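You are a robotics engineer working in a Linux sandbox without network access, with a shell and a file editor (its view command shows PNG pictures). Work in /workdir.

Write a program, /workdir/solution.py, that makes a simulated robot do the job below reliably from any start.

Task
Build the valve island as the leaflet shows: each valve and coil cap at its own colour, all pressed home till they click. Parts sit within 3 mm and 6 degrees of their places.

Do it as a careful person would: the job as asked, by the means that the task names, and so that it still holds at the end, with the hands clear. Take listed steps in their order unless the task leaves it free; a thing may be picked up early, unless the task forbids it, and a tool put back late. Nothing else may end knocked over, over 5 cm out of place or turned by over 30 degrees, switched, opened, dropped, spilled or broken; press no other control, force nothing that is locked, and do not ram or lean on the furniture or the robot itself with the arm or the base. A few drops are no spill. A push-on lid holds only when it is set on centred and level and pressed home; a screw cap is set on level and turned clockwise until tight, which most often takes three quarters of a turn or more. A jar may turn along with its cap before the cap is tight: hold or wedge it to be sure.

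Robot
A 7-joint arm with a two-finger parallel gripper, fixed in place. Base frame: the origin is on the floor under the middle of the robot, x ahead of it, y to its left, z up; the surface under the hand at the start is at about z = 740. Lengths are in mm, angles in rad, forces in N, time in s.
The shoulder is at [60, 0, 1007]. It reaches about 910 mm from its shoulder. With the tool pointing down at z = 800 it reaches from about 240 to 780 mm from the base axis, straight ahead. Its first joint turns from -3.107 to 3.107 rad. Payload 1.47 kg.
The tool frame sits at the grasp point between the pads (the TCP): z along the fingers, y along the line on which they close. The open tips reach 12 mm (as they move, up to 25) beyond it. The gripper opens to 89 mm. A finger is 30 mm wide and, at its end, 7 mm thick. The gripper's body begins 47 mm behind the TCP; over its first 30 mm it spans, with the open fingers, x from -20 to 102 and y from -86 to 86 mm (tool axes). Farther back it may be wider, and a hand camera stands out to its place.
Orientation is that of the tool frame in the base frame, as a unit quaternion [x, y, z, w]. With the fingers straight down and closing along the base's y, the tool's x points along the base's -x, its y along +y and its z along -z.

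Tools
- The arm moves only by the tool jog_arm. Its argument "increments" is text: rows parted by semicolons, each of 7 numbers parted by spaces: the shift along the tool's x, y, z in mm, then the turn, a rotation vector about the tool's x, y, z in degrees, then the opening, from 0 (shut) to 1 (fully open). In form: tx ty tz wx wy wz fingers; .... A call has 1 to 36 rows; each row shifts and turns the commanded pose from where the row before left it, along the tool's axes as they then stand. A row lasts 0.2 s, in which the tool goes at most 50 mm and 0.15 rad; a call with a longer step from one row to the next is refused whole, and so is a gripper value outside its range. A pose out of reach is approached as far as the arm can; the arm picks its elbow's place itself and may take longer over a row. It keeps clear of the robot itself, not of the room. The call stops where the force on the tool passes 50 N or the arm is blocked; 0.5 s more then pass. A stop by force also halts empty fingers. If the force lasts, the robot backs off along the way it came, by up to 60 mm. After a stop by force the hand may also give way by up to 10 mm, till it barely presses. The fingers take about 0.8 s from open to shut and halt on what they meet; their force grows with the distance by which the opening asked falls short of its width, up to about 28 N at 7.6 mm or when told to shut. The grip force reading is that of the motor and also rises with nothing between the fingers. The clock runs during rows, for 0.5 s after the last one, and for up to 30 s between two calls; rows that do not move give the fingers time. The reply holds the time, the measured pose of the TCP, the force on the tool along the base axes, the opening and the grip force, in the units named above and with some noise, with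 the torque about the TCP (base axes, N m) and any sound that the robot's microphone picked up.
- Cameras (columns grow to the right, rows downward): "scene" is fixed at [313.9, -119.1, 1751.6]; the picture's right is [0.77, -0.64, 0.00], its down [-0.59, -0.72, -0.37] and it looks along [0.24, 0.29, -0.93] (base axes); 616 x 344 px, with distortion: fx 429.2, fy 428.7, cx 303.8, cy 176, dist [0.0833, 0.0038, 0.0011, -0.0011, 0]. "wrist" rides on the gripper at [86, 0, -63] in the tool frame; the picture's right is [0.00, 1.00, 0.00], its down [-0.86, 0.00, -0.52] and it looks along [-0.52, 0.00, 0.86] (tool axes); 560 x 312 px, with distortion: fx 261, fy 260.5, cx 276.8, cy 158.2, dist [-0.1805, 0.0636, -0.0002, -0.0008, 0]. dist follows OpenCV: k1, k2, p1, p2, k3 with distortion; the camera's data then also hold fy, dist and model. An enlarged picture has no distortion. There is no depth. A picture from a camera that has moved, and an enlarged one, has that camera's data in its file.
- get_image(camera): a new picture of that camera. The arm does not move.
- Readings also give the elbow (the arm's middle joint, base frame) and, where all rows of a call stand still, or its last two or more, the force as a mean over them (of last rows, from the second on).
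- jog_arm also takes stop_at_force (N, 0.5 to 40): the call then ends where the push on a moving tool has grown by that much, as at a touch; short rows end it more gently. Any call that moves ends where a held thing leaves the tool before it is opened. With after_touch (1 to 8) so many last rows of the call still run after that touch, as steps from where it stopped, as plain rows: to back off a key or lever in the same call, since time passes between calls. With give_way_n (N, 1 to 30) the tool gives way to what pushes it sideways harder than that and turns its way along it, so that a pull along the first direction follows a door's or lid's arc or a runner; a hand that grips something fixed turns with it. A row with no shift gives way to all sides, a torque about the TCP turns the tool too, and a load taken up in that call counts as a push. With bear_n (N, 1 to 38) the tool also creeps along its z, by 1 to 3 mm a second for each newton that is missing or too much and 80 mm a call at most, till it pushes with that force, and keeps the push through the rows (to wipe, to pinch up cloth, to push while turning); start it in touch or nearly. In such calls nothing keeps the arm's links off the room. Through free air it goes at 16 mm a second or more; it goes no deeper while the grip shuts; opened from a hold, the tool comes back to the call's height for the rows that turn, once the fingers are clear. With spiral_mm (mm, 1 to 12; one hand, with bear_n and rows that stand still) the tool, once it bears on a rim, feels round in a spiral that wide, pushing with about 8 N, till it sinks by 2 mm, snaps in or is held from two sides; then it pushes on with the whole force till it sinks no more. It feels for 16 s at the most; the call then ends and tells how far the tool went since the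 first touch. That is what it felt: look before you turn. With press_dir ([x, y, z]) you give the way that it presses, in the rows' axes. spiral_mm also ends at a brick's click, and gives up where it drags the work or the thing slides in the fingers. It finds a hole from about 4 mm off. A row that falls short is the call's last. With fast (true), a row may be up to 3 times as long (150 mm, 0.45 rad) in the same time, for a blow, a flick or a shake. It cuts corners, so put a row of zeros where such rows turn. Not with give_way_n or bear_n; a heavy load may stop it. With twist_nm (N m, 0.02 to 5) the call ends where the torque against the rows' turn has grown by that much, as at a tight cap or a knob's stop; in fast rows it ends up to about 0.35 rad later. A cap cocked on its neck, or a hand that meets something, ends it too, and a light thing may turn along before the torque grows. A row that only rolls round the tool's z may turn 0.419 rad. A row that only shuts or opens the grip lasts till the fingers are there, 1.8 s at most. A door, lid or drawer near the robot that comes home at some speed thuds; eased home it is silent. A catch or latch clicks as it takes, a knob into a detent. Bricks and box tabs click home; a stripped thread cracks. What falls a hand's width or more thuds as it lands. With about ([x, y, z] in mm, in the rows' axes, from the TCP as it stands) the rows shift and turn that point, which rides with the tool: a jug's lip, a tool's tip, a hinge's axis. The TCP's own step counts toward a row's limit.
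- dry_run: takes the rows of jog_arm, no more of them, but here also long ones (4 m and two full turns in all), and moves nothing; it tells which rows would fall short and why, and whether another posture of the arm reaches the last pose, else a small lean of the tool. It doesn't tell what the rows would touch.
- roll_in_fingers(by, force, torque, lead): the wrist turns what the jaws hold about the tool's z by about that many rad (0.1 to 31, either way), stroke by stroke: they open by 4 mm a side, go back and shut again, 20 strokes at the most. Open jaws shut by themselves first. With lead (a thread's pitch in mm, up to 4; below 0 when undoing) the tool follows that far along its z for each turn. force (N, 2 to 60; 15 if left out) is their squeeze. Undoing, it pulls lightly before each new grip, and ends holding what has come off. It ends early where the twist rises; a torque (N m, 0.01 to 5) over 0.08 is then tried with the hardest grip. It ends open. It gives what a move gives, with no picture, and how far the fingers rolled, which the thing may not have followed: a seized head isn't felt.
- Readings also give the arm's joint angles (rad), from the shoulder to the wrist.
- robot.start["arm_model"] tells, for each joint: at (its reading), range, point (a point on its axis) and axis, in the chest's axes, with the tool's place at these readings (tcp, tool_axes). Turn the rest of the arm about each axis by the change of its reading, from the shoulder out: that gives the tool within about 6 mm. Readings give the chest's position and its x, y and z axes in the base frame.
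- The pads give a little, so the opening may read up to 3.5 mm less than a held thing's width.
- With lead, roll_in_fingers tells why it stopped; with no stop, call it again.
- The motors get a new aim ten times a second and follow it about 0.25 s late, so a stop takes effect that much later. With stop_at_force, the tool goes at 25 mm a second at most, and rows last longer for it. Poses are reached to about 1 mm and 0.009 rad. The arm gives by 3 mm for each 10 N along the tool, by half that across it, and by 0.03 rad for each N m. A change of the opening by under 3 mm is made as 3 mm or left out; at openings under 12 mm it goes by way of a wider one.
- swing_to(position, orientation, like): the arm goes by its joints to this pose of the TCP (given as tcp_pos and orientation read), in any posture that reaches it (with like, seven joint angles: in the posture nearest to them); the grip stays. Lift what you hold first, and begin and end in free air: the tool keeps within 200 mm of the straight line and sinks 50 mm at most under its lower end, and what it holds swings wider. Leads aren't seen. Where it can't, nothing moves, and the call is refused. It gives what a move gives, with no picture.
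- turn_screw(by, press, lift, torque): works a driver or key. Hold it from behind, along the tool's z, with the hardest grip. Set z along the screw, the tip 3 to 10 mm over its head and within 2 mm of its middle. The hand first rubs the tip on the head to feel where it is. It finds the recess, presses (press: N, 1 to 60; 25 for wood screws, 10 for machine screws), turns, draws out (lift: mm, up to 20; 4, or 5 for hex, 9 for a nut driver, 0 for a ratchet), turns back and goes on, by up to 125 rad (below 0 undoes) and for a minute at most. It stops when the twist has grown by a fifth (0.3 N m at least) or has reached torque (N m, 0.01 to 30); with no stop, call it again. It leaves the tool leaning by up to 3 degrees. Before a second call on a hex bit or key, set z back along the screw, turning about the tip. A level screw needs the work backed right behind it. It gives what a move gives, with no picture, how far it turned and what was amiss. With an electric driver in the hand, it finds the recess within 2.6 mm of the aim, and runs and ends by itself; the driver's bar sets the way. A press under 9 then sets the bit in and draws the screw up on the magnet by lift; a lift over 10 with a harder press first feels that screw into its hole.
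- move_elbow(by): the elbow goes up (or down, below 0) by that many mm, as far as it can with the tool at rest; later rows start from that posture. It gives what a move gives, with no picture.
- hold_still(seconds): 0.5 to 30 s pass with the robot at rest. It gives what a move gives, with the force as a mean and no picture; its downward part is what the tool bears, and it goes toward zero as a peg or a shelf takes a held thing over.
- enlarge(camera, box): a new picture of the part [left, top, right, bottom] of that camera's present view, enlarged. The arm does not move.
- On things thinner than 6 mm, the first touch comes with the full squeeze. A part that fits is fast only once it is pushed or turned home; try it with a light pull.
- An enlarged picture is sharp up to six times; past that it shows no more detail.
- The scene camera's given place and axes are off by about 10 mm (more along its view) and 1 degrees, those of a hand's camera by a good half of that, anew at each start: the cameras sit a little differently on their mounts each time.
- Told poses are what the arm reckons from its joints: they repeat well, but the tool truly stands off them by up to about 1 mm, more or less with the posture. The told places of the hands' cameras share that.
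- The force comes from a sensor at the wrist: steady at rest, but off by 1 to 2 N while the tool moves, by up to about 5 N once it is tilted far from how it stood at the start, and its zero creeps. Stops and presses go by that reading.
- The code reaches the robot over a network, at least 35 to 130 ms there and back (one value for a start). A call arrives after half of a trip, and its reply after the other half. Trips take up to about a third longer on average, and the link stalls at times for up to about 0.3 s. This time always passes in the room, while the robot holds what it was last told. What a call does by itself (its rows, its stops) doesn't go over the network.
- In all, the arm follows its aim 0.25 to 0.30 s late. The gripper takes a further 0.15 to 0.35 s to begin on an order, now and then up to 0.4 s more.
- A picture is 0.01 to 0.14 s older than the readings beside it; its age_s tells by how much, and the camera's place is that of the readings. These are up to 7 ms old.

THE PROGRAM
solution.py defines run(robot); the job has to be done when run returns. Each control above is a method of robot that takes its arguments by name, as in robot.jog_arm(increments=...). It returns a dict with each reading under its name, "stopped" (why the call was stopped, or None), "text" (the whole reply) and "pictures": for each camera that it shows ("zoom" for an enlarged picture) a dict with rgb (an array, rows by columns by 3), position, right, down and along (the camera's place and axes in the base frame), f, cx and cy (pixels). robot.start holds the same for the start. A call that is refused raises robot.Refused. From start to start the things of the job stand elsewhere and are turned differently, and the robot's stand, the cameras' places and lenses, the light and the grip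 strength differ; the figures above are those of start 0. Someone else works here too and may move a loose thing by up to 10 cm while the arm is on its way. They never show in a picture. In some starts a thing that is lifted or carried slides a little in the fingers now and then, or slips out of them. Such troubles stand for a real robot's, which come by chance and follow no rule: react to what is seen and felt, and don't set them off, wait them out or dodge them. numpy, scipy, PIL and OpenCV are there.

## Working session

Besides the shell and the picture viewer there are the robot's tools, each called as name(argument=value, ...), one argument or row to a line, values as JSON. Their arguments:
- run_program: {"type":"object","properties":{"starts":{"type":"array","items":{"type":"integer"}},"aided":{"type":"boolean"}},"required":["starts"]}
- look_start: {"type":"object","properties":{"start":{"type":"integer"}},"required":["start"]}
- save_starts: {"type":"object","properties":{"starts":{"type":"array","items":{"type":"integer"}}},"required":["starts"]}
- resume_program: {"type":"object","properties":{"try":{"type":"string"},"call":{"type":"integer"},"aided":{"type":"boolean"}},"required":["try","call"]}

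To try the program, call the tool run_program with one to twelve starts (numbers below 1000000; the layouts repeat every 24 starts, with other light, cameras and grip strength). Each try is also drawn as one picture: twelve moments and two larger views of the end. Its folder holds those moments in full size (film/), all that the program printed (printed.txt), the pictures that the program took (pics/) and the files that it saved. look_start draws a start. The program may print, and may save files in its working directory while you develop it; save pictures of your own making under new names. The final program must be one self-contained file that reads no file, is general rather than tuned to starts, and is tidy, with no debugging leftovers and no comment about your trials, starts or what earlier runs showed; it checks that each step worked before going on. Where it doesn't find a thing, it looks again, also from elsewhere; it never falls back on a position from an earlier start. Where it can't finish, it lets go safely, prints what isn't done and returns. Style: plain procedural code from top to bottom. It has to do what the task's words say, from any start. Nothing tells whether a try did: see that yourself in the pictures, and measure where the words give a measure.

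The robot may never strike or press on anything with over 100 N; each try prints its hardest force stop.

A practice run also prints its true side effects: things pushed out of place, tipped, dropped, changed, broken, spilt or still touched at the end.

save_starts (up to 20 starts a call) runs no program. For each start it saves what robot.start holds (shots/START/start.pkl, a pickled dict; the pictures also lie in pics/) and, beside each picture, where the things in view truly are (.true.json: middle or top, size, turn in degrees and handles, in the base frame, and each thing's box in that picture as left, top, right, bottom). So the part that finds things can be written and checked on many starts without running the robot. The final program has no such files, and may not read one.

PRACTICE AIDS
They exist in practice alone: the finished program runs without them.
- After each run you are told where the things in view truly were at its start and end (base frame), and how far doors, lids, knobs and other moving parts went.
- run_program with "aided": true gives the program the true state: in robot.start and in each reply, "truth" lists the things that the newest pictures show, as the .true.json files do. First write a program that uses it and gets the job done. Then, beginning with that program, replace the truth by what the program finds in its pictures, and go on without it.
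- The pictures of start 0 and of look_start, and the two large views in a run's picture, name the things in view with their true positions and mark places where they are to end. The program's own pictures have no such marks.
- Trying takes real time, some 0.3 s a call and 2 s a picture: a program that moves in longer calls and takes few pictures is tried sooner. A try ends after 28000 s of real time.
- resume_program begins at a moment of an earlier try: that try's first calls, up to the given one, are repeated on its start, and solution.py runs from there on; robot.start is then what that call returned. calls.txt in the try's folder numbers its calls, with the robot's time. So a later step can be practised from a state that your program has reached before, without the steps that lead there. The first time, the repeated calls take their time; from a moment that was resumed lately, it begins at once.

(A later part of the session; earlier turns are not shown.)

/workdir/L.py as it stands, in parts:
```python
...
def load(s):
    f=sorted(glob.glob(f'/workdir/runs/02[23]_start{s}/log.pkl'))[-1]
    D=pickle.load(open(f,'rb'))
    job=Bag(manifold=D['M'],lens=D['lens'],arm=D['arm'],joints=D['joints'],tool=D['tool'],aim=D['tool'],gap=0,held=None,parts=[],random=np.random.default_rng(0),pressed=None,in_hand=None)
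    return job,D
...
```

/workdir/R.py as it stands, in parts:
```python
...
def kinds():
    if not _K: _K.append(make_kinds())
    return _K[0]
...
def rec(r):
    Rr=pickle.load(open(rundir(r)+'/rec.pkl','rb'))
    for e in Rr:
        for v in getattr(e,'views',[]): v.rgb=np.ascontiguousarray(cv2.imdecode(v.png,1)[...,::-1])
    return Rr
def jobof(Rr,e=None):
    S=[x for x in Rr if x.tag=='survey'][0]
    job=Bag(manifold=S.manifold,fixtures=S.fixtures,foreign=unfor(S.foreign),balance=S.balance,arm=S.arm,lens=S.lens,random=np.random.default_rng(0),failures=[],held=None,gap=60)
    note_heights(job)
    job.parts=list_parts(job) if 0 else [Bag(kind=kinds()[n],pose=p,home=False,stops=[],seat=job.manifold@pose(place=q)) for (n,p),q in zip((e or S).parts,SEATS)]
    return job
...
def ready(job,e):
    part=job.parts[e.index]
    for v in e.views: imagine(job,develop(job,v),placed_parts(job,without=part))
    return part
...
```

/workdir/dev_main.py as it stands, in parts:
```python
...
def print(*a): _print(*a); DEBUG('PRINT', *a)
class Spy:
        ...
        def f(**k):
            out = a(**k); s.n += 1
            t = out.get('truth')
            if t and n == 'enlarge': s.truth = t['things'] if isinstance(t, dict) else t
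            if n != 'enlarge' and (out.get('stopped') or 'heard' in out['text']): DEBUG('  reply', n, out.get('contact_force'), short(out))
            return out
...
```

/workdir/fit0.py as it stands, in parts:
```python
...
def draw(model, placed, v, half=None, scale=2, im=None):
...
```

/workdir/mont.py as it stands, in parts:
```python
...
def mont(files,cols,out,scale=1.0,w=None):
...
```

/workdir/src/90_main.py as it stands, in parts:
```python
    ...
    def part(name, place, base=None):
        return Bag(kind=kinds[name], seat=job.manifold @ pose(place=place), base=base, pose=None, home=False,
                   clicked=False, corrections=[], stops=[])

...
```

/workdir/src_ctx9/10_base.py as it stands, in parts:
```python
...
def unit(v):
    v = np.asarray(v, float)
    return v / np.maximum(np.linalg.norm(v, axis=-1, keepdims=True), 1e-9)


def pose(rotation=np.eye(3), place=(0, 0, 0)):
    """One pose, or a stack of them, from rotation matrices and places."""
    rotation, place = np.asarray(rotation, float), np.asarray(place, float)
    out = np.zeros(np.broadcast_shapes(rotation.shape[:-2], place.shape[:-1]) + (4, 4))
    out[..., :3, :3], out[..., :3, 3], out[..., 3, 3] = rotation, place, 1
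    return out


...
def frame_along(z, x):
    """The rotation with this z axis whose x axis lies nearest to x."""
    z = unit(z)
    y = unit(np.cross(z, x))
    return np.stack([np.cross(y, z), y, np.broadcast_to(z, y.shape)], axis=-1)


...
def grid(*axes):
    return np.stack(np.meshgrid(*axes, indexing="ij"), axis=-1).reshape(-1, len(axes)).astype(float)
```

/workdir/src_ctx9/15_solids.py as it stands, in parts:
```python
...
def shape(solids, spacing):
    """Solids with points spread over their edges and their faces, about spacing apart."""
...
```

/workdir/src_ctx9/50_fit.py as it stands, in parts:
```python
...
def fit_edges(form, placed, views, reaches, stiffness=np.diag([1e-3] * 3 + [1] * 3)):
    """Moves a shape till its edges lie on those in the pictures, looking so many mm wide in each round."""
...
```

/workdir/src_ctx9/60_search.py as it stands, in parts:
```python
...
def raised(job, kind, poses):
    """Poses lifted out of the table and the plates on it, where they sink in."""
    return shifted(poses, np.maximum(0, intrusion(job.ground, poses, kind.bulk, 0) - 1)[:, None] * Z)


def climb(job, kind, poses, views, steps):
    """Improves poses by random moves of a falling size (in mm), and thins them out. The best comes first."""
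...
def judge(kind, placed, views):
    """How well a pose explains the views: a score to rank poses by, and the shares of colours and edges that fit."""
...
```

View /workdir/v/a.png

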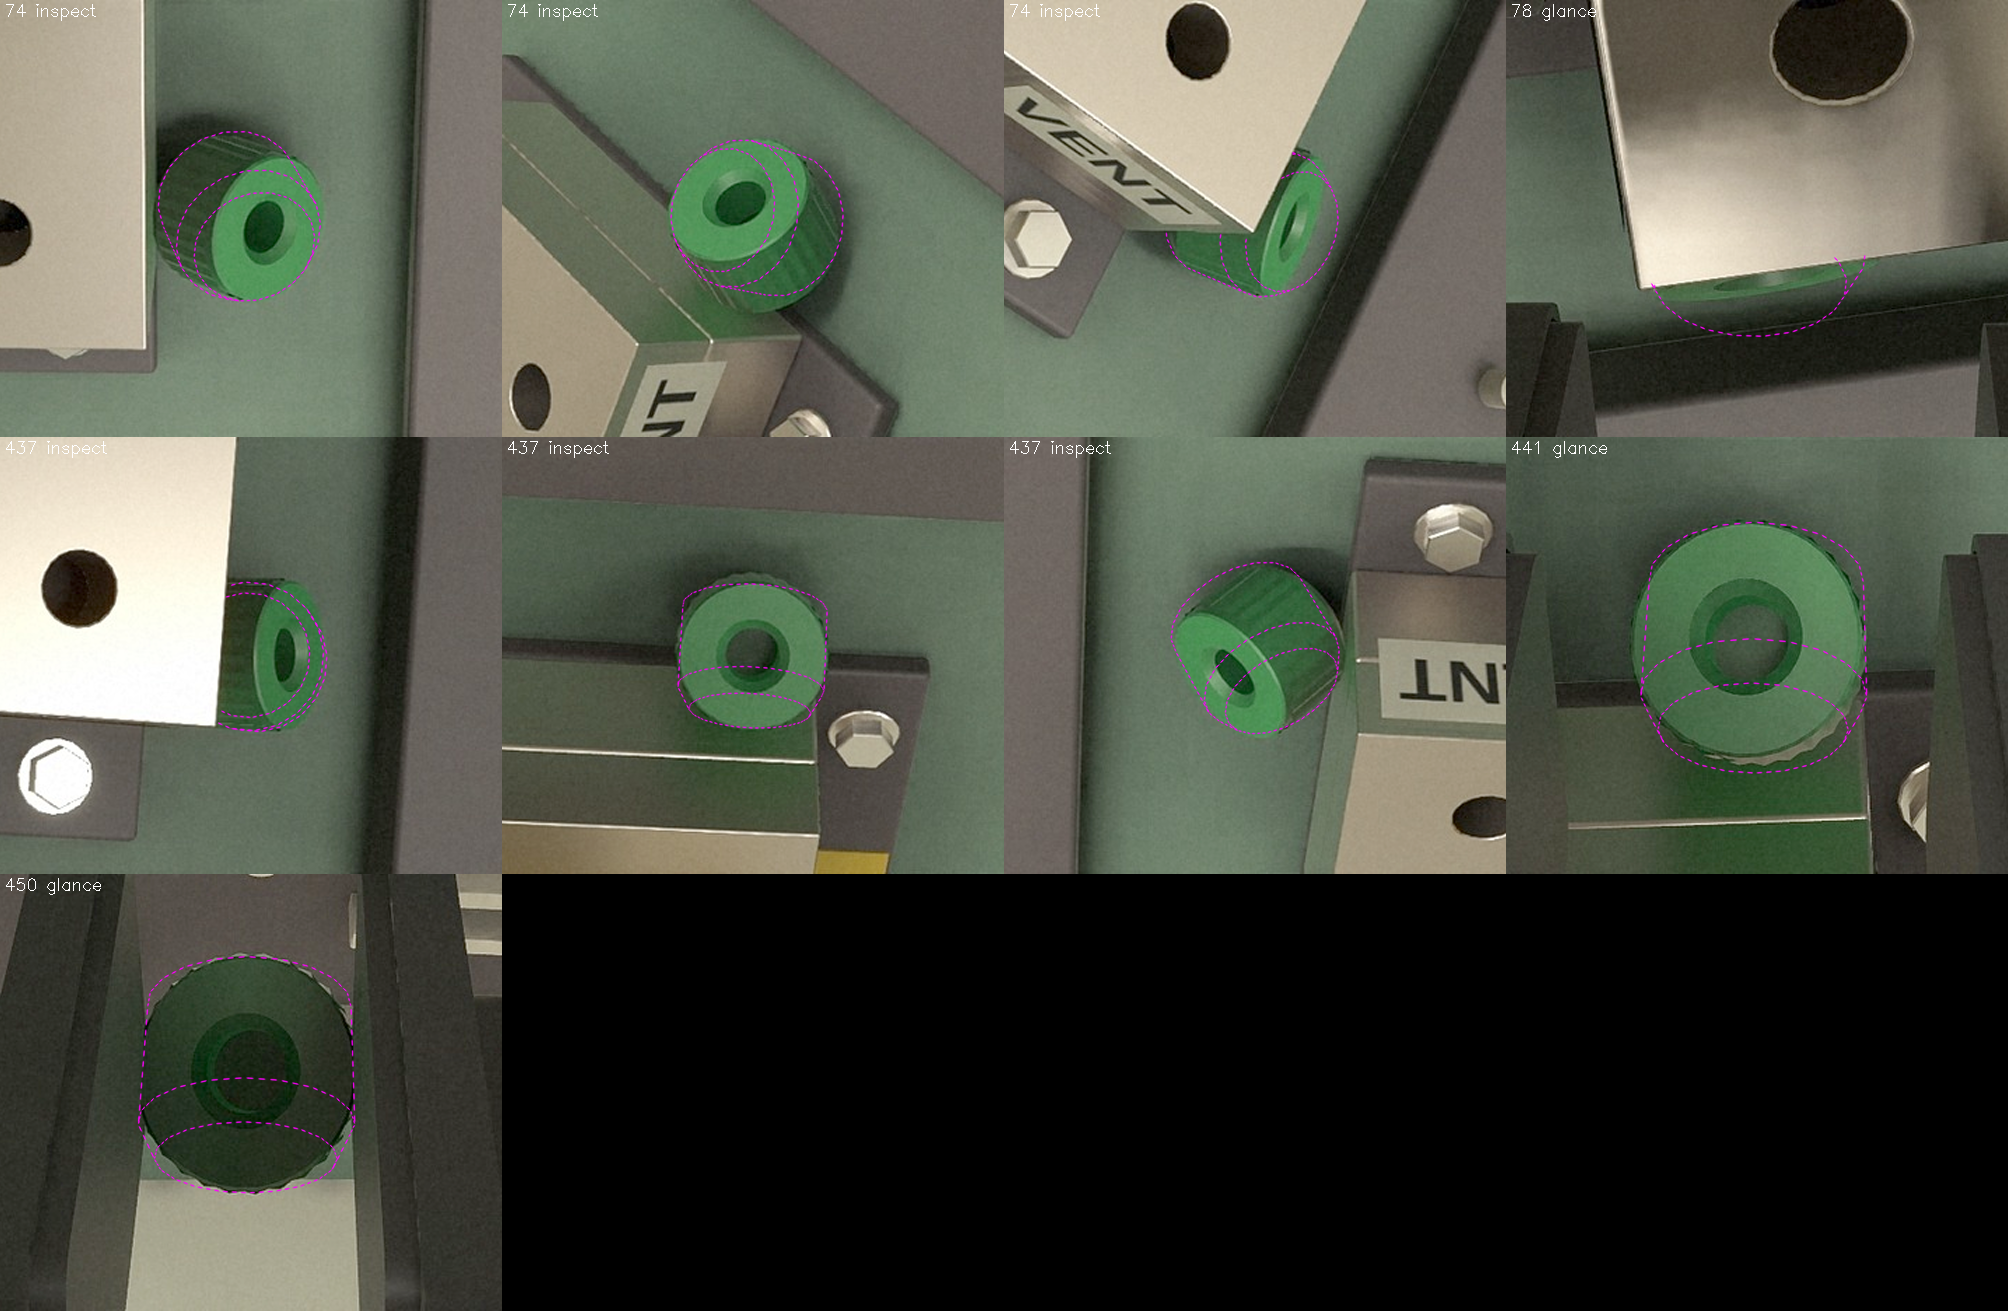

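```bash
cd /workdir && cat src/60_search.py src/50_fit.py
```

```text
# ---------------------------------------------------------------- finding the parts

DIRECTIONS = unit(np.random.default_rng(0).normal(size=(300, 3)))
CUBE_TURNS = Rotation.create_group("O").as_matrix()
ROUND = 12


def outer_corners(solids):
    hull = ConvexHull(np.concatenate([body.corners for body in solids]))
    return hull.points[hull.vertices]


def make_kind(name, solids, core, lookalikes, closing_axes, rests,
              twins=1, lead=9, latches=True, rocks=False, spins=False):
    """A kind of part.

    Its core is the solid that catches the eye; turned by a lookalike, it looks much the same. It can be turned
    into so many twins without a change, and it enters its seat at the height of its lead. A rest is the direction
    that points down when it lies on the table, the risk that it topples, and directions from which it falls so.
    It may latch with a click, rock when it lies on its side, and spin in its hole.
    """
    form = shape(solids, 1.0)
    rough = shape(solids, form.radius / 13)
    faces, middle = rough.faces, (solids[core].corners.min(0) + solids[core].corners.max(0)) / 2
    shown = [faces.area * np.maximum(0, faces.normal @ d) * ~hidden(solids, faces.at, 1e4 * d) for d in DIRECTIONS]
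    kind = Bag(name=name, solids=solids, form=form, rough=rough, shown=np.array(shown, np.float32), middle=middle,
               core=solids[core], hull=outer_corners(solids), bulk=outer_corners([s for s in solids if not s.thin]),
               materials=np.array([MATERIALS.index(body.material) for body in solids])[faces.solid],
               lookalikes=pose(lookalikes, middle - lookalikes @ middle), rests=rests, lead=lead,
               latches=latches, rocks=rocks, spins=spins,
               twins=pose(turn(Z, np.arange(twins) * 360 / twins)), round=twins == ROUND)
    kind.grips = make_grips(kind, closing_axes)
    return kind


def make_kinds():
    def tipped(degrees, toward):
        return toward * np.sin(np.radians(degrees)) - Z * np.cos(np.radians(degrees))

    every_way = [X, -X, Y, -Y, Z, -Z]
    rolls = np.concatenate([turn(X, flip) @ turn(Z, np.arange(0, 60, 15)) for flip in (0, 180)])
    tumbles = np.concatenate([turn(X, np.arange(0, 360, 90)), turn(Y, np.array([90, 270]))])
    coil_rests = [(down, 0, []) for down in (-Z, X, -X, -Y)]
    valve_rests = [(-Z, 3, [])] + [(down, 0, []) for down in every_way[:4]]
    cap_rests = [(-Z, 0, [tipped(30, Y)]), (Y, 0.5, [tipped(105, Y)])]
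    elbow_rests = [(-Z, 10, []), (Y, 0.5, [tipped(115, Y), heading(77), heading(103)]),
                   *((tipped(93, side), 0, [tipped(120, side)]) for side in (X, -X))]
    silencer_rests = [(-Z, 6, []), (tipped(94, Y), 0, [tipped(94, heading(105))])]
    kinds = [make_kind("coil", coil_solids(), 0, CUBE_TURNS, every_way, coil_rests, lead=35, latches=False),
             make_kind("elbow", elbow_solids(), 2, CUBE_TURNS, every_way, elbow_rests, rocks=True, spins=True),
             make_kind("silencer", silencer_solids(), 2, rolls, [*heading(np.arange(0, 60, 10)), Z, -Z],
                       silencer_rests, twins=6, spins=True)]
    for colour in STATIONS:
        kinds += [make_kind(f"{colour} valve", valve_solids(colour), 0, CUBE_TURNS, every_way, valve_rests),
                  make_kind(f"{colour} cap", cap_solids(colour), 0, tumbles, [X, Z, -Z], cap_rests, twins=ROUND)]
    return {kind.name: kind for kind in kinds}


def pixel_indices(view, x, y, z):
    """Indices into the flat picture for points in the camera's frame, and which of the points are in sight."""
    height, width = view.bins.shape
    scale = np.float32(view.f) / np.maximum(z, 1)
    u = np.clip(x * scale + np.float32(view.centre[0] + 0.5), 0, width - 1).astype(np.int32)
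    v = np.clip(y * scale + np.float32(view.centre[1] + 0.5), 0, height - 1).astype(np.int32)
    where = v * width + u
    return where, view.nearness.take(where) * (np.maximum(z, 4) - 2) < 1


def rough_scores(kind, poses, views):
    """How well the colours of a part in each of many poses explain the views."""
    points = np.c_[kind.rough.faces.at, np.ones(len(kind.materials))].T.astype(np.float32)
    total = np.zeros(len(poses))
    for view in views:
        to_camera = inverse(view.pose) @ poses
        shown = kind.shown[((inverse(to_camera)[:, :3, 3] - kind.middle) @ DIRECTIONS.T).argmax(1)]
        where, visible = pixel_indices(view, *np.swapaxes(to_camera[:, :3], 0, 1).astype(np.float32) @ points)
        total += (shown * visible * gain(view, kind.materials, where)).sum(1)
    return total


def raised(job, kind, poses):
    """Poses lifted out of the table and the plates on it, where they sink in."""
    return shifted(poses, np.maximum(0, intrusion(job.ground, poses, kind.bulk, 0) - 1)[:, None] * Z)


def climb(job, kind, poses, views, steps):
    """Improves poses by random moves of a falling size (in mm), and thins them out. The best comes first."""
    for step, keep in steps:
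        count = len(poses) * 24
        shifts, twists = job.random.normal(size=(2, count, 3)) * step * job.random.random((2, count, 1))
        turns = Rotation.from_rotvec(twists / kind.form.radius * 1.5).as_matrix()
        moves = pose(turns, kind.middle - turns @ kind.middle + shifts).reshape(len(poses), -1, 4, 4)
        moves[:, 0] = np.eye(4)
        moved = raised(job, kind, (poses[:, None] @ moves).reshape(-1, 4, 4)).reshape(moves.shape)
        scores = rough_scores(kind, moved.reshape(-1, 4, 4), views).reshape(len(poses), -1)
        order = np.argsort(-scores.max(1))[:keep]
        poses = moved[order, scores.argmax(1)[order]]
    return poses


def judge(kind, placed, views):
    """How well a pose explains the views: a score to rank poses by, and the shares of colours and edges that fit."""
    area = fitting = colour_score = length = matched = 0.0
    for view in views:
        scale = np.linalg.norm(view.pose[:3, 3] - carry(placed, kind.middle)) / view.f
        nearness, materials = view.nearness / np.float32(1.004), np.full(view.bins.shape, -1, np.int8)
        paint(view, kind.solids, placed, nearness, materials)
        where = np.flatnonzero(materials >= 0)
        gains = gain(view, materials.take(where).astype(int), where) * scale ** 2
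        area += len(where) * scale ** 2
        fitting += (gains > 0).sum() * scale ** 2
        colour_score += gains.sum()
        k = seen_edges(kind.form, placed, view)
        if len(k):
            m = edge_matches(kind.form, placed, view, k, max(3, int(1.5 / scale)))
            length += m.length.sum() * scale
            matched += m.length @ m.merit * scale
    return Bag(pose=placed, score=colour_score + 8 * (matched - 0.35 * length), area=area,
               colours=fitting / max(area, 1), edges=matched / max(length, 1))


def settle(job, kind, placed, views):
    """The best fit among a pose and those that look like it."""
    rivals = climb(job, kind, placed @ kind.lookalikes, views, [(3, 24), (3, 16), (2, 12), (2, 8), (1, 8), (1, 6)])
    fitted = np.array([fit_edges(kind.form, p, views, (3, 2.5, 2, 1.5, 1.2, 1)) for p in [placed, *rivals]])
    fits = [judge(kind, p, views) for p in raised(job, kind, fitted)]
    return max(fits, key=lambda fit: fit.score)


def fit_at(job, kind, point, views):
    """The best fit of a part whose core lies near a point."""
    turns = Rotation.random(2000, job.random).as_matrix()
    poses = raised(job, kind, pose(turns, point - turns @ kind.middle))
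    poses = poses[np.argsort(-rough_scores(kind, poses, views))[:40]]
    steps = [(6, 40), (6, 30), (5, 20), (4, 14), (4, 10), (3, 6), (3, 4), (2, 3), (2, 2), (1, 1)]
    return settle(job, kind, climb(job, kind, poses, views, steps)[0], views)


def likely_places(kind, views, points, count):
    """Those of the points where most of the views show a patch of the colour of a part's core."""
    size = np.sort(np.ptp(kind.core.corners, axis=0))[1]
    total, seen = np.zeros((2, len(points)))
    for view in views:
        everywhere = np.arange(view.bins.size).reshape(view.bins.shape)
        patches = np.maximum(gain(view, MATERIALS.index(kind.core.material), everywhere), -0.5)
        width = int(0.7 * size * view.f / np.linalg.norm(view.pose[:3, 3] - points, axis=1).min()) | 1
        patches = cv2.blur(cv2.blur(patches, (width,) * 2), (width,) * 2)
        where, visible = pixel_indices(view, *carry(inverse(view.pose), points).T)
        total, seen = total + visible * patches.take(where), seen + visible
    merit, places = total / (seen + 1), []
    least = max(0.1, 0.4 * merit.max())
    while len(places) < count and merit.max() > least:
        places.append(points[merit.argmax()])
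        merit[np.linalg.norm((points - places[-1])[:, :2], axis=1) < 25] = 0
    return places


def best_views(views, point, count=5):
    """Views that show a point well, each from another place."""
    chosen = []
    for view in sorted(views, key=lambda v: np.abs(project(v, point) / v.bins.shape[::-1] - 0.5).max()):
        apart = all(np.linalg.norm(view.pose[:3, 3] - other.pose[:3, 3]) > 10 for other in chosen)
        if apart and in_sight(view, point[None])[0]:
            chosen.append(view)
    return sorted(chosen, key=lambda v: np.linalg.norm(v.pose[:3, 3] - point) / v.f)[:count]


def convincing(job, part, fit):
    """Whether a fit explains the pictures well, and does not reach deep into another part."""
    heart = carry(fit.pose, (part.kind.core.corners + part.kind.middle) / 2)
    others = [other for other in job.parts if other is not part and other.pose is not None]
    buried = any(depth_inside(other.kind.core, carry(inverse(other.pose), heart)).max() > 1 for other in others)
    return bool(fit.area > 150 and fit.colours > 0.55 and fit.edges > 0.3) and not buried


def search_points(job):
    """Points over all the free table, where the middle of a loose part may be."""
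    cells = grid(*(range(0, size, 4) for size in MAP_SIZE)).astype(int)
    cells = cells[~job.foreign[tuple(cells.T)] & (np.abs(cells[:, 0] + MAP_CORNER[0]) < 470)]
    ground = job.ground.layers[0][tuple(cells.T)]
    return np.concatenate([carry(job.manifold, np.c_[cells + MAP_CORNER, ground + up]) for up in (8, 16, 26)])


def find_loose_parts(job, views, lost):
    """Looks in the views for each part that is not home: large ones first, and a lost one among what is left."""
    points = search_points(job)
    for part in job.parts:
        part.pose = part.pose if part.home else None
    for view in views:
        imagine(job, view, placed_parts(job))
    for part in sorted(job.parts, key=lambda part: (part is lost, -part.kind.form.radius)):
        if not part.home:
            fits = []
            for place in likely_places(part.kind, views, points, 3):
                chosen = best_views(views, place)
                if chosen:
                    fit = fit_at(job, part.kind, place, chosen)
                    fits += [(fit.score / (len(chosen) + 0.5), fit)] * convincing(job, part, fit)
            if fits:
                part.pose = max(fits, key=lambda entry: entry[0])[1].pose
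                for view in views:
                    add_to(view, [(part.kind.solids, part.pose)])


# ---------------------------------------------------------------- fitting a shape to the edges in pictures

def seen_edges(form, placed, view):
    """The edge points of a shape that the camera can see."""
    edges, eye = form.edges, carry(inverse(placed), view.pose[:3, 3])
    facing = np.einsum("nk,nsk->ns", eye - edges.at, edges.sides) > 0
    sharp = (edges.sides[:, 0] * edges.sides[:, 1]).sum(1) < 0.9
    k = np.flatnonzero((facing[:, 0] != facing[:, 1]) | (facing.all(1) & sharp))
    k = k[~hidden(form.solids, edges.at[k], eye)]
    return k[in_sight(view, carry(placed, edges.at[k]))]


def in_sight(view, points):
    """Which of the points lie in the picture, and not behind what is known to be there."""
    if len(points) == 0:
        return np.zeros(0, bool)
    depth = carry(inverse(view.pose), points)[:, 2]
    return sample(view.nearness, project(view, points)[None], outside=1)[0] * (depth - 2) < 1


def edge_matches(form, placed, view, k, reach):
    """For edge points: how far off (in pixels) the picture's edge lies, its weight, and how the pose moves it."""
    to_camera, at = inverse(view.pose) @ placed, form.edges.at[k]
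    pixels = project(view, carry(placed, at))
    tangent = project(view, carry(placed, at + form.edges.along[k])) - pixels
    normal = unit(tangent[:, ::-1] * [1, -1])
    steps = np.arange(-reach, reach + 1)
    field = sample(view.edges, pixels[:, None] + steps[:, None] * normal[:, None])
    nx, ny = normal[:, :1], normal[:, 1:]
    strength = np.sqrt(np.maximum(0, field[..., 0] * (nx * nx - ny * ny) + field[..., 1] * 2 * nx * ny))
    peak = (strength[:, 1:-1] >= strength[:, :-2]) & (strength[:, 1:-1] > strength[:, 2:])
    merit = peak * (strength / (strength + 0.03) * np.exp(-2 * (steps / reach) ** 2))[:, 1:-1]
    best = merit.argmax(1) + 1
    before, top, after = (strength[np.arange(len(k)), best + d] for d in (-1, 0, 1))
    offset = steps[best] + np.clip(0.5 * (after - before) / np.maximum(2 * top - before - after, 1e-6), -0.5, 0.5)
    seen = carry(to_camera, at)
    rate = np.c_[normal * view.f, -((pixels - view.centre) * normal).sum(1)] / seen[:, 2:] @ to_camera[:3, :3]
    length = np.linalg.norm(tangent, axis=1) * form.edges.length[k]
    return Bag(offset=offset, merit=merit.max(1), length=length, normal=normal, rates=np.c_[rate, np.cross(at, rate)])


def fit_edges(form, placed, views, reaches, stiffness=np.diag([1e-3] * 3 + [1] * 3)):
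    """Moves a shape till its edges lie on those in the pictures, looking so many mm wide in each round."""
    start, seen = placed, None
    for count, reach in enumerate(reaches):
        seen = seen if count % 3 else [seen_edges(form, placed, view) for view in views]
        matrix = stiffness.astype(float)
        pull = matrix @ step_between(placed, start)
        for view, k in zip(views, seen):
            if len(k):
                scale = np.linalg.norm(view.pose[:3, 3] - placed[:3, 3]) / view.f
                pixels = max(3, int(reach / scale))
                m = edge_matches(form, placed, view, k, pixels)
                weights = m.merit * m.length * scale ** 3 / (1 + (3 * m.offset / pixels) ** 2)
                matrix += m.rates.T @ (m.rates * weights[:, None])
                pull += m.rates.T @ (weights * m.offset)
        placed = nudged(placed, np.linalg.solve(matrix, pull))
    return placed
```

```bash
cd /workdir && cat > t90.py <<'E'
from R import *
np.set_printoptions(suppress=True,precision=2,linewidth=200)
Rr=rec('054_start246')
for e in Rr:
    if e.call in (74,437) and e.tag=='inspect':
        job=jobof(Rr,e); part=ready(job,e); kind=part.kind; views=e.views
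        b=judge(kind,e.pose,views); print('rec',round(b.score),round(b.edges,2),e.pose[:3,2])
        dirs=unit([d for d in grid(*[(-1,0,1)]*3) if d.any()])
        turns=frame_along(dirs,(1,2,3))
        for mode in ('climb','direct'):
            t=time.time()
            P=e.pose@pose(turns,kind.middle-turns@kind.middle)
            if mode=='climb': P=climb(job,kind,P,views,[(3,26),(3,26),(2,26),(2,26),(1,26),(1,26)])
            F=[judge(kind,p,views) for p in raised(job,kind,np.array([fit_edges(kind.form,p,views,(3,2.5,2,1.5,1.2,1)) for p in P]))]
            o=np.argsort([-f.score for f in F])
            print(mode,round(time.time()-t,1),[(int(k),round(F[k].score),round(float(F[k].edges),2),F[k].pose[:3,2]) for k in o[:5]])
E
python3 t90.py
```

```text
rec 2379 0.38 [-0.28 -0.06  0.96]
climb 0.7 [(20, 2391, 0.39, array([-0.57,  0.82,  0.05])), (13, 2339, 0.36, array([-0.55, -0.74,  0.37])), (2, 2319, 0.39, array([ 0.62, -0.78, -0.1 ])), (17, 2315, 0.38, array([-0.41,  0.91, -0.07])), (5, 2282, 0.37, array([ 0.66, -0.75, -0.02]))]
direct 0.6 [(1, 2410, 0.42, array([0.88, 0.29, 0.38])), (9, 2346, 0.39, array([ 0.49,  0.73, -0.48])), (18, 2325, 0.39, array([-0.39,  0.92, -0.03])), (24, 2273, 0.37, array([-0.89, -0.36, -0.28])), (12, 2230, 0.4, array([ 0.29,  0.14, -0.95]))]
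rec 2504 0.42 [0.3  0.28 0.91]
climb 0.8 [(8, 2591, 0.45, array([-0.62, -0.65,  0.43])), (3, 2505, 0.42, array([0.3 , 0.28, 0.91])), (2, 2479, 0.38, array([0.16, 0.11, 0.98])), (5, 2478, 0.41, array([0.28, 0.3 , 0.91])), (13, 2461, 0.41, array([-0.62, -0.7 , -0.36]))]
direct 0.7 [(13, 2491, 0.42, array([0.29, 0.29, 0.91])), (15, 2486, 0.47, array([ 0.67,  0.56, -0.5 ])), (16, 2304, 0.38, array([0.71, 0.55, 0.44])), (7, 2078, 0.38, array([ 0.19,  0.91, -0.38])), (10, 341, 0.26, array([-0.75, -0.5 ,  0.43]))]
```

```bash
cd /workdir && cat src/48_paint.py src/15_solids.py; ls runs/*/rec.pkl | wc -l; du -sh runs; df -h /workdir | tail -1
```

```text
# ---------------------------------------------------------------- colours, and what a picture should show

# Each material shows in three tones, from shaded to lit. A tone is red, green and blue (on a scale where the
# table is TABLE_COLOUR), then the spread of its lightness and of its tint, in bins.
TABLE_COLOUR, BOARD_COLOUR = (80, 100, 93), (70, 67, 73)
TONES = {
    "table": ((52, 64, 58, 2.3, 1.5), (74, 93, 85, 1.2, 0.8), (80, 100, 93, 1.0, 0.6)),
    "board": ((34, 32, 32, 2.7, 2.7), (54, 51, 54, 1.5, 1.0), (70, 67, 73, 1.0, 0.7)),
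    "alloy": ((59, 58, 53, 2.0, 5.0), (132, 125, 119, 1.6, 1.0), (232, 235, 251, 1.8, 1.6)),
    "white": ((55, 52, 49, 2.4, 1.8), (107, 104, 102, 1.7, 0.7), (185, 182, 182, 1.0, 0.7)),
    "label": ((53, 54, 49, 2.4, 1.8), (64, 63, 52, 2.1, 6.0), (90, 89, 88, 2.6, 1.2)),
    "steel": ((87, 86, 74, 2.0, 6.0), (144, 142, 136, 1.3, 1.0), (148, 150, 156, 3.5, 1.3)),
    "brass": ((60, 54, 32, 1.8, 4.1), (110, 93, 58, 1.6, 1.1), (160, 150, 122, 2.2, 2.5)),
    "bronze": ((58, 47, 28, 2.1, 2.3), (87, 67, 42, 1.5, 1.0), (112, 84, 52, 1.0, 0.6)),
    "black": ((13, 13, 11, 2.1, 3.4), (38, 39, 37, 1.2, 1.9), (61, 61, 63, 1.5, 0.9)),
    "hole": ((3, 2, 2, 1.1, 2.4), (7, 8, 6, 1.8, 2.8), (16, 16, 15, 3.9, 2.0)),
    "navy": ((22, 28, 54, 2.4, 1.7), (46, 47, 64, 2.4, 4.2), (40, 48, 90, 1.8, 1.5)),
    "green": ((22, 52, 28, 2.2, 1.1), (62, 105, 74, 3.0, 1.6), (44, 98, 59, 1.2, 0.8)),
    "blue": ((19, 29, 52, 2.2, 2.3), (40, 65, 125, 1.3, 0.7), (61, 83, 142, 1.7, 1.3)),
    "red": ((70, 22, 18, 2.1, 2.5), (137, 42, 36, 1.2, 0.9), (141, 61, 60, 1.6, 1.7)),
    "yellow": ((72, 62, 21, 2.0, 1.9), (158, 134, 40, 1.3, 0.6), (183, 159, 72, 1.6, 1.3)),
    "hand": ((23, 24, 22, 1.7, 1.7), (32, 33, 32, 1.3, 1.3), (75, 84, 80, 2.4, 2.8))}
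MATERIALS = list(TONES)
FOREIGN = len(MATERIALS)
BINS = (24, 40, 40)


def tint(colours):
    """Red and blue against green; it hardly changes with the shade."""
    log = np.log(np.asarray(colours, np.float32) + 8)
    return log[..., ::2] - log[..., 1:2]


def colour_coordinates(colours):
    tints = np.arcsinh(tint(colours) / 0.15) * 6.3 + 20
    return np.log(np.mean(colours, axis=-1) / 8 + 1) * 6.6, tints[..., 0], tints[..., 1]


@cache
def likelihoods():
    """The log of the chance of each bin of colours, for each material and then for foreign things of any colour."""
    bins, tables = grid(*map(range, BINS)) + 0.5, np.zeros((len(TONES), np.prod(BINS)))
    for table, tones in zip(tables, TONES.values()):
        for *colour, light, hue in tones:
            bell = np.exp(-0.5 * (((bins - colour_coordinates(colour)) / [light, hue, hue]) ** 2).sum(1))
            table += bell / bell.sum() / len(tones)
    tables = np.r_[tables, 0.3 * tables.max(0, keepdims=True)]
    return np.log(tables + 0.03 * (tables.mean(0) + 1 / len(bins))).astype(np.float32)


def develop(job, view):
    """Evens out a picture's colour cast and exposure, by the table and the boards in it, and finds its edges."""
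    colours = cv2.GaussianBlur(view.rgb.astype(np.float32), (0, 0), 0.7) * job.balance.astype(np.float32)
    few, ratios = colours[::4, ::4].reshape(-1, 3), [np.ones(50)]
    for colour in (TABLE_COLOUR, BOARD_COLOUR):
        ratios.append(colour[1] / few[np.linalg.norm(tint(few) - tint(colour), axis=1) < 0.04, 1])
    colours *= np.median(np.concatenate(ratios))
    smooth = cv2.GaussianBlur(colours / 100, (0, 0), 0.7)
    gx, gy = cv2.Sobel(smooth, -1, 1, 0, scale=1 / 8), cv2.Sobel(smooth, -1, 0, 1, scale=1 / 8)
    view.edges = np.dstack([(gx * gx - gy * gy).mean(2), (2 * gx * gy).mean(2)])
    coordinates = [v.astype(int) for v in colour_coordinates(colours)]
    view.bins = np.ravel_multi_index(coordinates, BINS, "clip").astype(np.int32)
    return view


def window_of(view, points):
    pixels = project(view, points)
    (left, top), (right, bottom) = np.clip([pixels.min(0), pixels.max(0) + 2], 0, view.bins.shape[::-1]).astype(int)
    return np.s_[top:bottom, left:right]


def paint(view, solids, placed, nearness, materials):
    """Draws solids into two layers over a view: one holds 1 / depth, the other the material's index."""
    to_own = inverse(placed) @ view.pose
    for body in solids:
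        rows, columns = window = window_of(view, carry(placed, body.corners))
        heights = body.planes[:, :3] @ to_own[:3, 3] + body.planes[:, 3]
        if nearness[window].size and heights.max() > 0:
            a, b, c = (-body.planes[:, :3] @ to_own[:3, :3] / heights[:, None]).T[..., None, None].astype(np.float32)
            x = ((np.r_[columns] - view.centre[0]) / view.f).astype(np.float32)
            y = ((np.r_[rows] - view.centre[1]) / view.f).astype(np.float32)
            crossings = a * x + (b * y[:, None] + c)
            enter, leave = crossings[heights > 0].min(0), crossings[heights < 0].max(0, initial=0)
            hit = (enter > leave) & (enter > nearness[window])
            nearness[window][hit], materials[window][hit] = enter[hit], MATERIALS.index(body.material)


def imagine(job, view, things):
    """Notes with a view how near the known things and the fingers are, and how well they explain its colours."""
    lens = np.array([[view.f, 0, view.centre[0]], [0, view.f, view.centre[1]], [0, 0, 1]])
    table = inverse(view.pose) @ job.manifold @ pose(place=(*MAP_CORNER, -MANIFOLD_HEIGHT))
    own = cv2.warpPerspective(np.uint8(~job.foreign), lens @ table[:3, [1, 0, 3]], view.bins.shape[::-1])
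    view.materials = np.where(own, MATERIALS.index("table"), FOREIGN).astype(np.uint8)
    view.nearness = np.zeros(view.bins.shape, np.float32)
    view.nearness[[0, -1]] = view.nearness[:, [0, -1]] = 1
    gap = round(view.gap)
    add_to(view, [(hand_shape(gap, gap).fingers, view.tool), *job.fixtures, *things])


def add_to(view, things):
    for solids, placed in things:
        paint(view, solids, placed, view.nearness, view.materials)
    view.explained = likelihoods()[view.materials, view.bins]


def gain(view, material, where):
    """How much better than the imagined scene a material explains some pixels (indices into the flat picture)."""
    table = likelihoods()
    return np.clip(table.take(material * table.shape[1] + view.bins.take(where)) - view.explained.take(where), -2, 3)


# ---------------------------------------------------------------- shapes, as unions of convex solids

def solid(corners, material):
    hull = ConvexHull(corners)
    return Bag(corners=hull.points[hull.vertices], hull=hull, material=material, springy=False, thin=False,
               planes=np.unique(hull.equations.round(5), axis=0))


def marked(body, **marks):
    """A solid that is springy (no hold for the fingers) or thin (a part need not rest on it)."""
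    return Bag(**{**vars(body), **marks})


def block(material, xs, ys, zs):
    return solid(grid(xs, ys, zs), material)


def lathe(material, profile, place=(0, 0, 0), axis=Z, sides=20):
    """A round (or, with six sides, hexagonal) solid from (height, diameter) pairs along an axis."""
    rim = heading(np.arange(sides) * 360 / sides + 90) / 2 * (1.008 if sides > 6 else 1)
    corners = np.concatenate([rim * diameter + Z * height for height, diameter in profile])
    return solid(carry(pose(frame_along(axis, X), place), corners), material)


def depth_inside(body, points):
    return -(points @ body.planes[:, :3].T + body.planes[:, 3]).max(-1)


def shape(solids, spacing):
    """Solids with points spread over their edges and their faces, about spacing apart."""
    edges, faces = [], []
    for index, body in enumerate(solids):
        hull, normals = body.hull, body.hull.equations[:, :3]
        for f, (triangle, neighbours) in enumerate(zip(hull.simplices, hull.neighbors)):
            for k, g in enumerate(neighbours):
                if g > f and normals[f] @ normals[g] < 0.9999:
                    a, b = hull.points[np.delete(triangle, k)]
                    length = np.linalg.norm(b - a)
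                    count = int(np.ceil(length / spacing))
                    edges += [[*(a + (b - a) * (i + 0.5) / count), *unit(b - a), *normals[f], *normals[g],
                               length / count, index] for i in range(count)]
        a, b, c = hull.points[hull.simplices].transpose(1, 0, 2)
        areas = np.cumsum(np.linalg.norm(np.cross(b - a, c - a), axis=1) / 2)
        count = int(np.ceil(areas[-1] / (2 * spacing) ** 2)) + 8
        order = np.arange(count) + 0.5
        f = np.searchsorted(areas, order / count * areas[-1])
        s, t = np.sqrt(order * 0.7548777 % 1)[:, None], (order * 0.5698403 % 1)[:, None]
        points = a[f] + s * (b[f] - a[f] + t * (c[f] - b[f]))
        faces += list(np.c_[points, normals[f], np.full(count, areas[-1] / count), np.full(count, index)])

    def exposed(rows, outward):
        probes = rows[:, :3] + 0.02 * outward
        return rows[np.max([depth_inside(body, probes) for body in solids], axis=0) < 0]

    edges, faces = np.array(edges), np.array(faces)
    edges, faces = exposed(edges, edges[:, 6:9] + edges[:, 9:12]), exposed(faces, faces[:, 3:6])
    corners = np.concatenate([body.corners for body in solids])
    return Bag(solids=solids, corners=corners, middle=(corners.min(0) + corners.max(0)) / 2,
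               radius=np.linalg.norm(corners - (corners.min(0) + corners.max(0)) / 2, axis=1).max(),
               edges=Bag(at=edges[:, :3], along=edges[:, 3:6], sides=edges[:, 6:12].reshape(-1, 2, 3),
                         length=edges[:, 12], solid=edges[:, 13].astype(int)),
               faces=Bag(at=faces[:, :3], normal=faces[:, 3:6], area=faces[:, 6], solid=faces[:, 7].astype(int)))


def ray_span(body, origins, directions):
    """Where rays enter and leave a solid, in multiples of their directions (enter > leave: they miss)."""
    height = origins @ body.planes[:, :3].T + body.planes[:, 3]
    rate = directions @ body.planes[:, :3].T + 1e-9
    t = -height / rate
    return np.where(rate < 0, t, -np.inf).max(-1), np.where(rate > 0, t, np.inf).min(-1)


def hidden(solids, points, eye):
    """Which of the points are hidden from the eye by one of the solids."""
    toward = unit(eye - points)
    out = np.zeros(len(points), bool)
    for body in solids:
        enter, leave = ray_span(body, points, toward)
        out |= leave > np.maximum(enter, 0) + 0.04
    return out
42
2.9G	runs
/dev/vda        252G  4.5G   77G   6% /
```

```bash
cd /workdir && cat > t91.py <<'E'
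from R import *
out=[]; n=0
for f in sorted(glob.glob('runs/*/rec.pkl')):
    r=f.split('/')[1]
    if int(r[:3])<29: continue
    try: Rr=pickle.load(open(f,'rb'))
    except Exception as x: print(r,x); continue
    S=[x for x in Rr if x.tag=='survey']
    if not S: continue
    seen=[]
    for e in Rr:
        if e.tag=='inspect' and 'cap' in e.name:
            n+=1
            if any(np.linalg.norm(e.pose[:3,3]-p)<5 for p in seen) and r!='054_start246': continue
            seen.append(e.pose[:3,3])
            if e.pose[2,2]<0.95 or n%8==0: out.append((r,S[0],e))
pickle.dump(out,open('caps.pkl','wb')); print(n,len(out))
ims=[]
for r,S,e in out:
    for v in e.views:
        d=unit(v.pose[:3,3]-e.pose[:3,3])@e.pose[:3,2]
        if d<-0.3:
            v.rgb=np.ascontiguousarray(cv2.imdecode(v.png,1)[...,::-1])
            im=draw(kinds()[e.name].form,e.pose,v,scale=1.0); h,w=im.shape[:2]
            im=np.ascontiguousarray(im[h//2-100:h//2+100,w//2-100:w//2+100]); cv2.putText(im,f'{r[:3]}_{r[9:]} {e.call}',(2,12),0,.4,(255,255,255)); ims.append(im); break
print(len(ims)); mont(ims[:48],8,'v/a.png',1.0)
E
python3 t91.py
```

```text
345 68Traceback (most recent call last):
  File "/workdir/t91.py", line 24, in <module>
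    im=draw(kinds()[e.name].form,e.pose,v,scale=1.0); h,w=im.shape[:2]
  File "/workdir/L.py", line 32, in draw
    k = seen_edges(model, placed, v)
  File "/workdir/src/50_fit.py", line 12, in seen_edges
    return k[in_sight(view, carry(placed, edges.at[k]))]
             ~~~~~~~~^^^^^^^^^^^^^^^^^^^^^^^^^^^^^^^^^^
  File "/workdir/src/50_fit.py", line 20, in in_sight
    return sample(view.nearness, project(view, points)[None], outside=1)[0] * (depth - 2) < 1
                  ^^^^^^^^^^^^^
AttributeError: 'types.SimpleNamespace' object has no attribute 'nearness'
```

View /workdir/v/a.png

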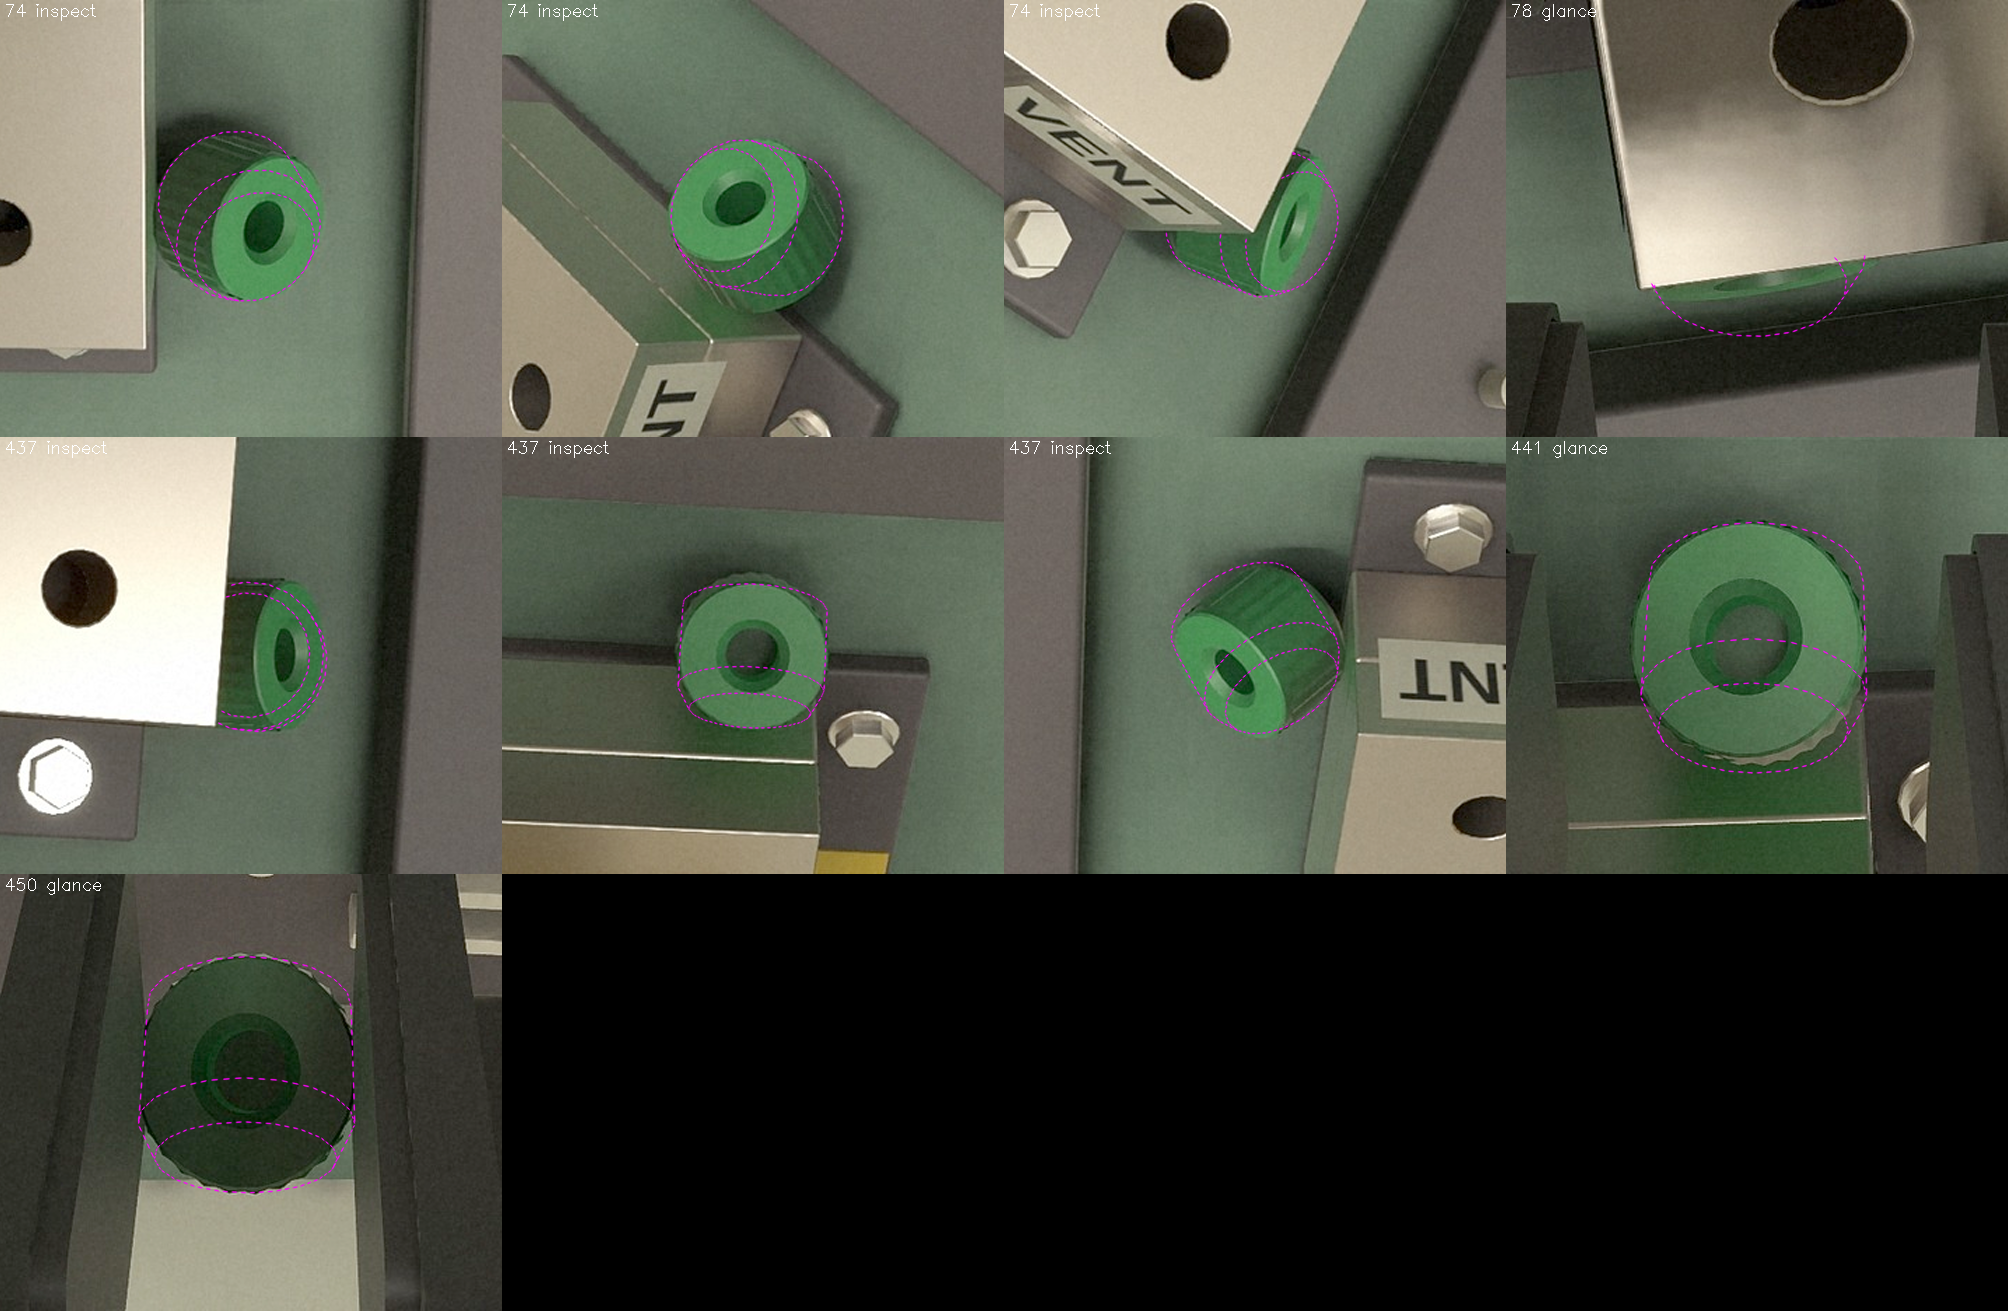

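```bash
cd /workdir && sed -i 's/            im=draw(kinds/            v.nearness=np.zeros(v.rgb.shape[:2],np.float32); im=draw(kinds/' t91.py && python3 t91.py
```

```text
345 68
23
```

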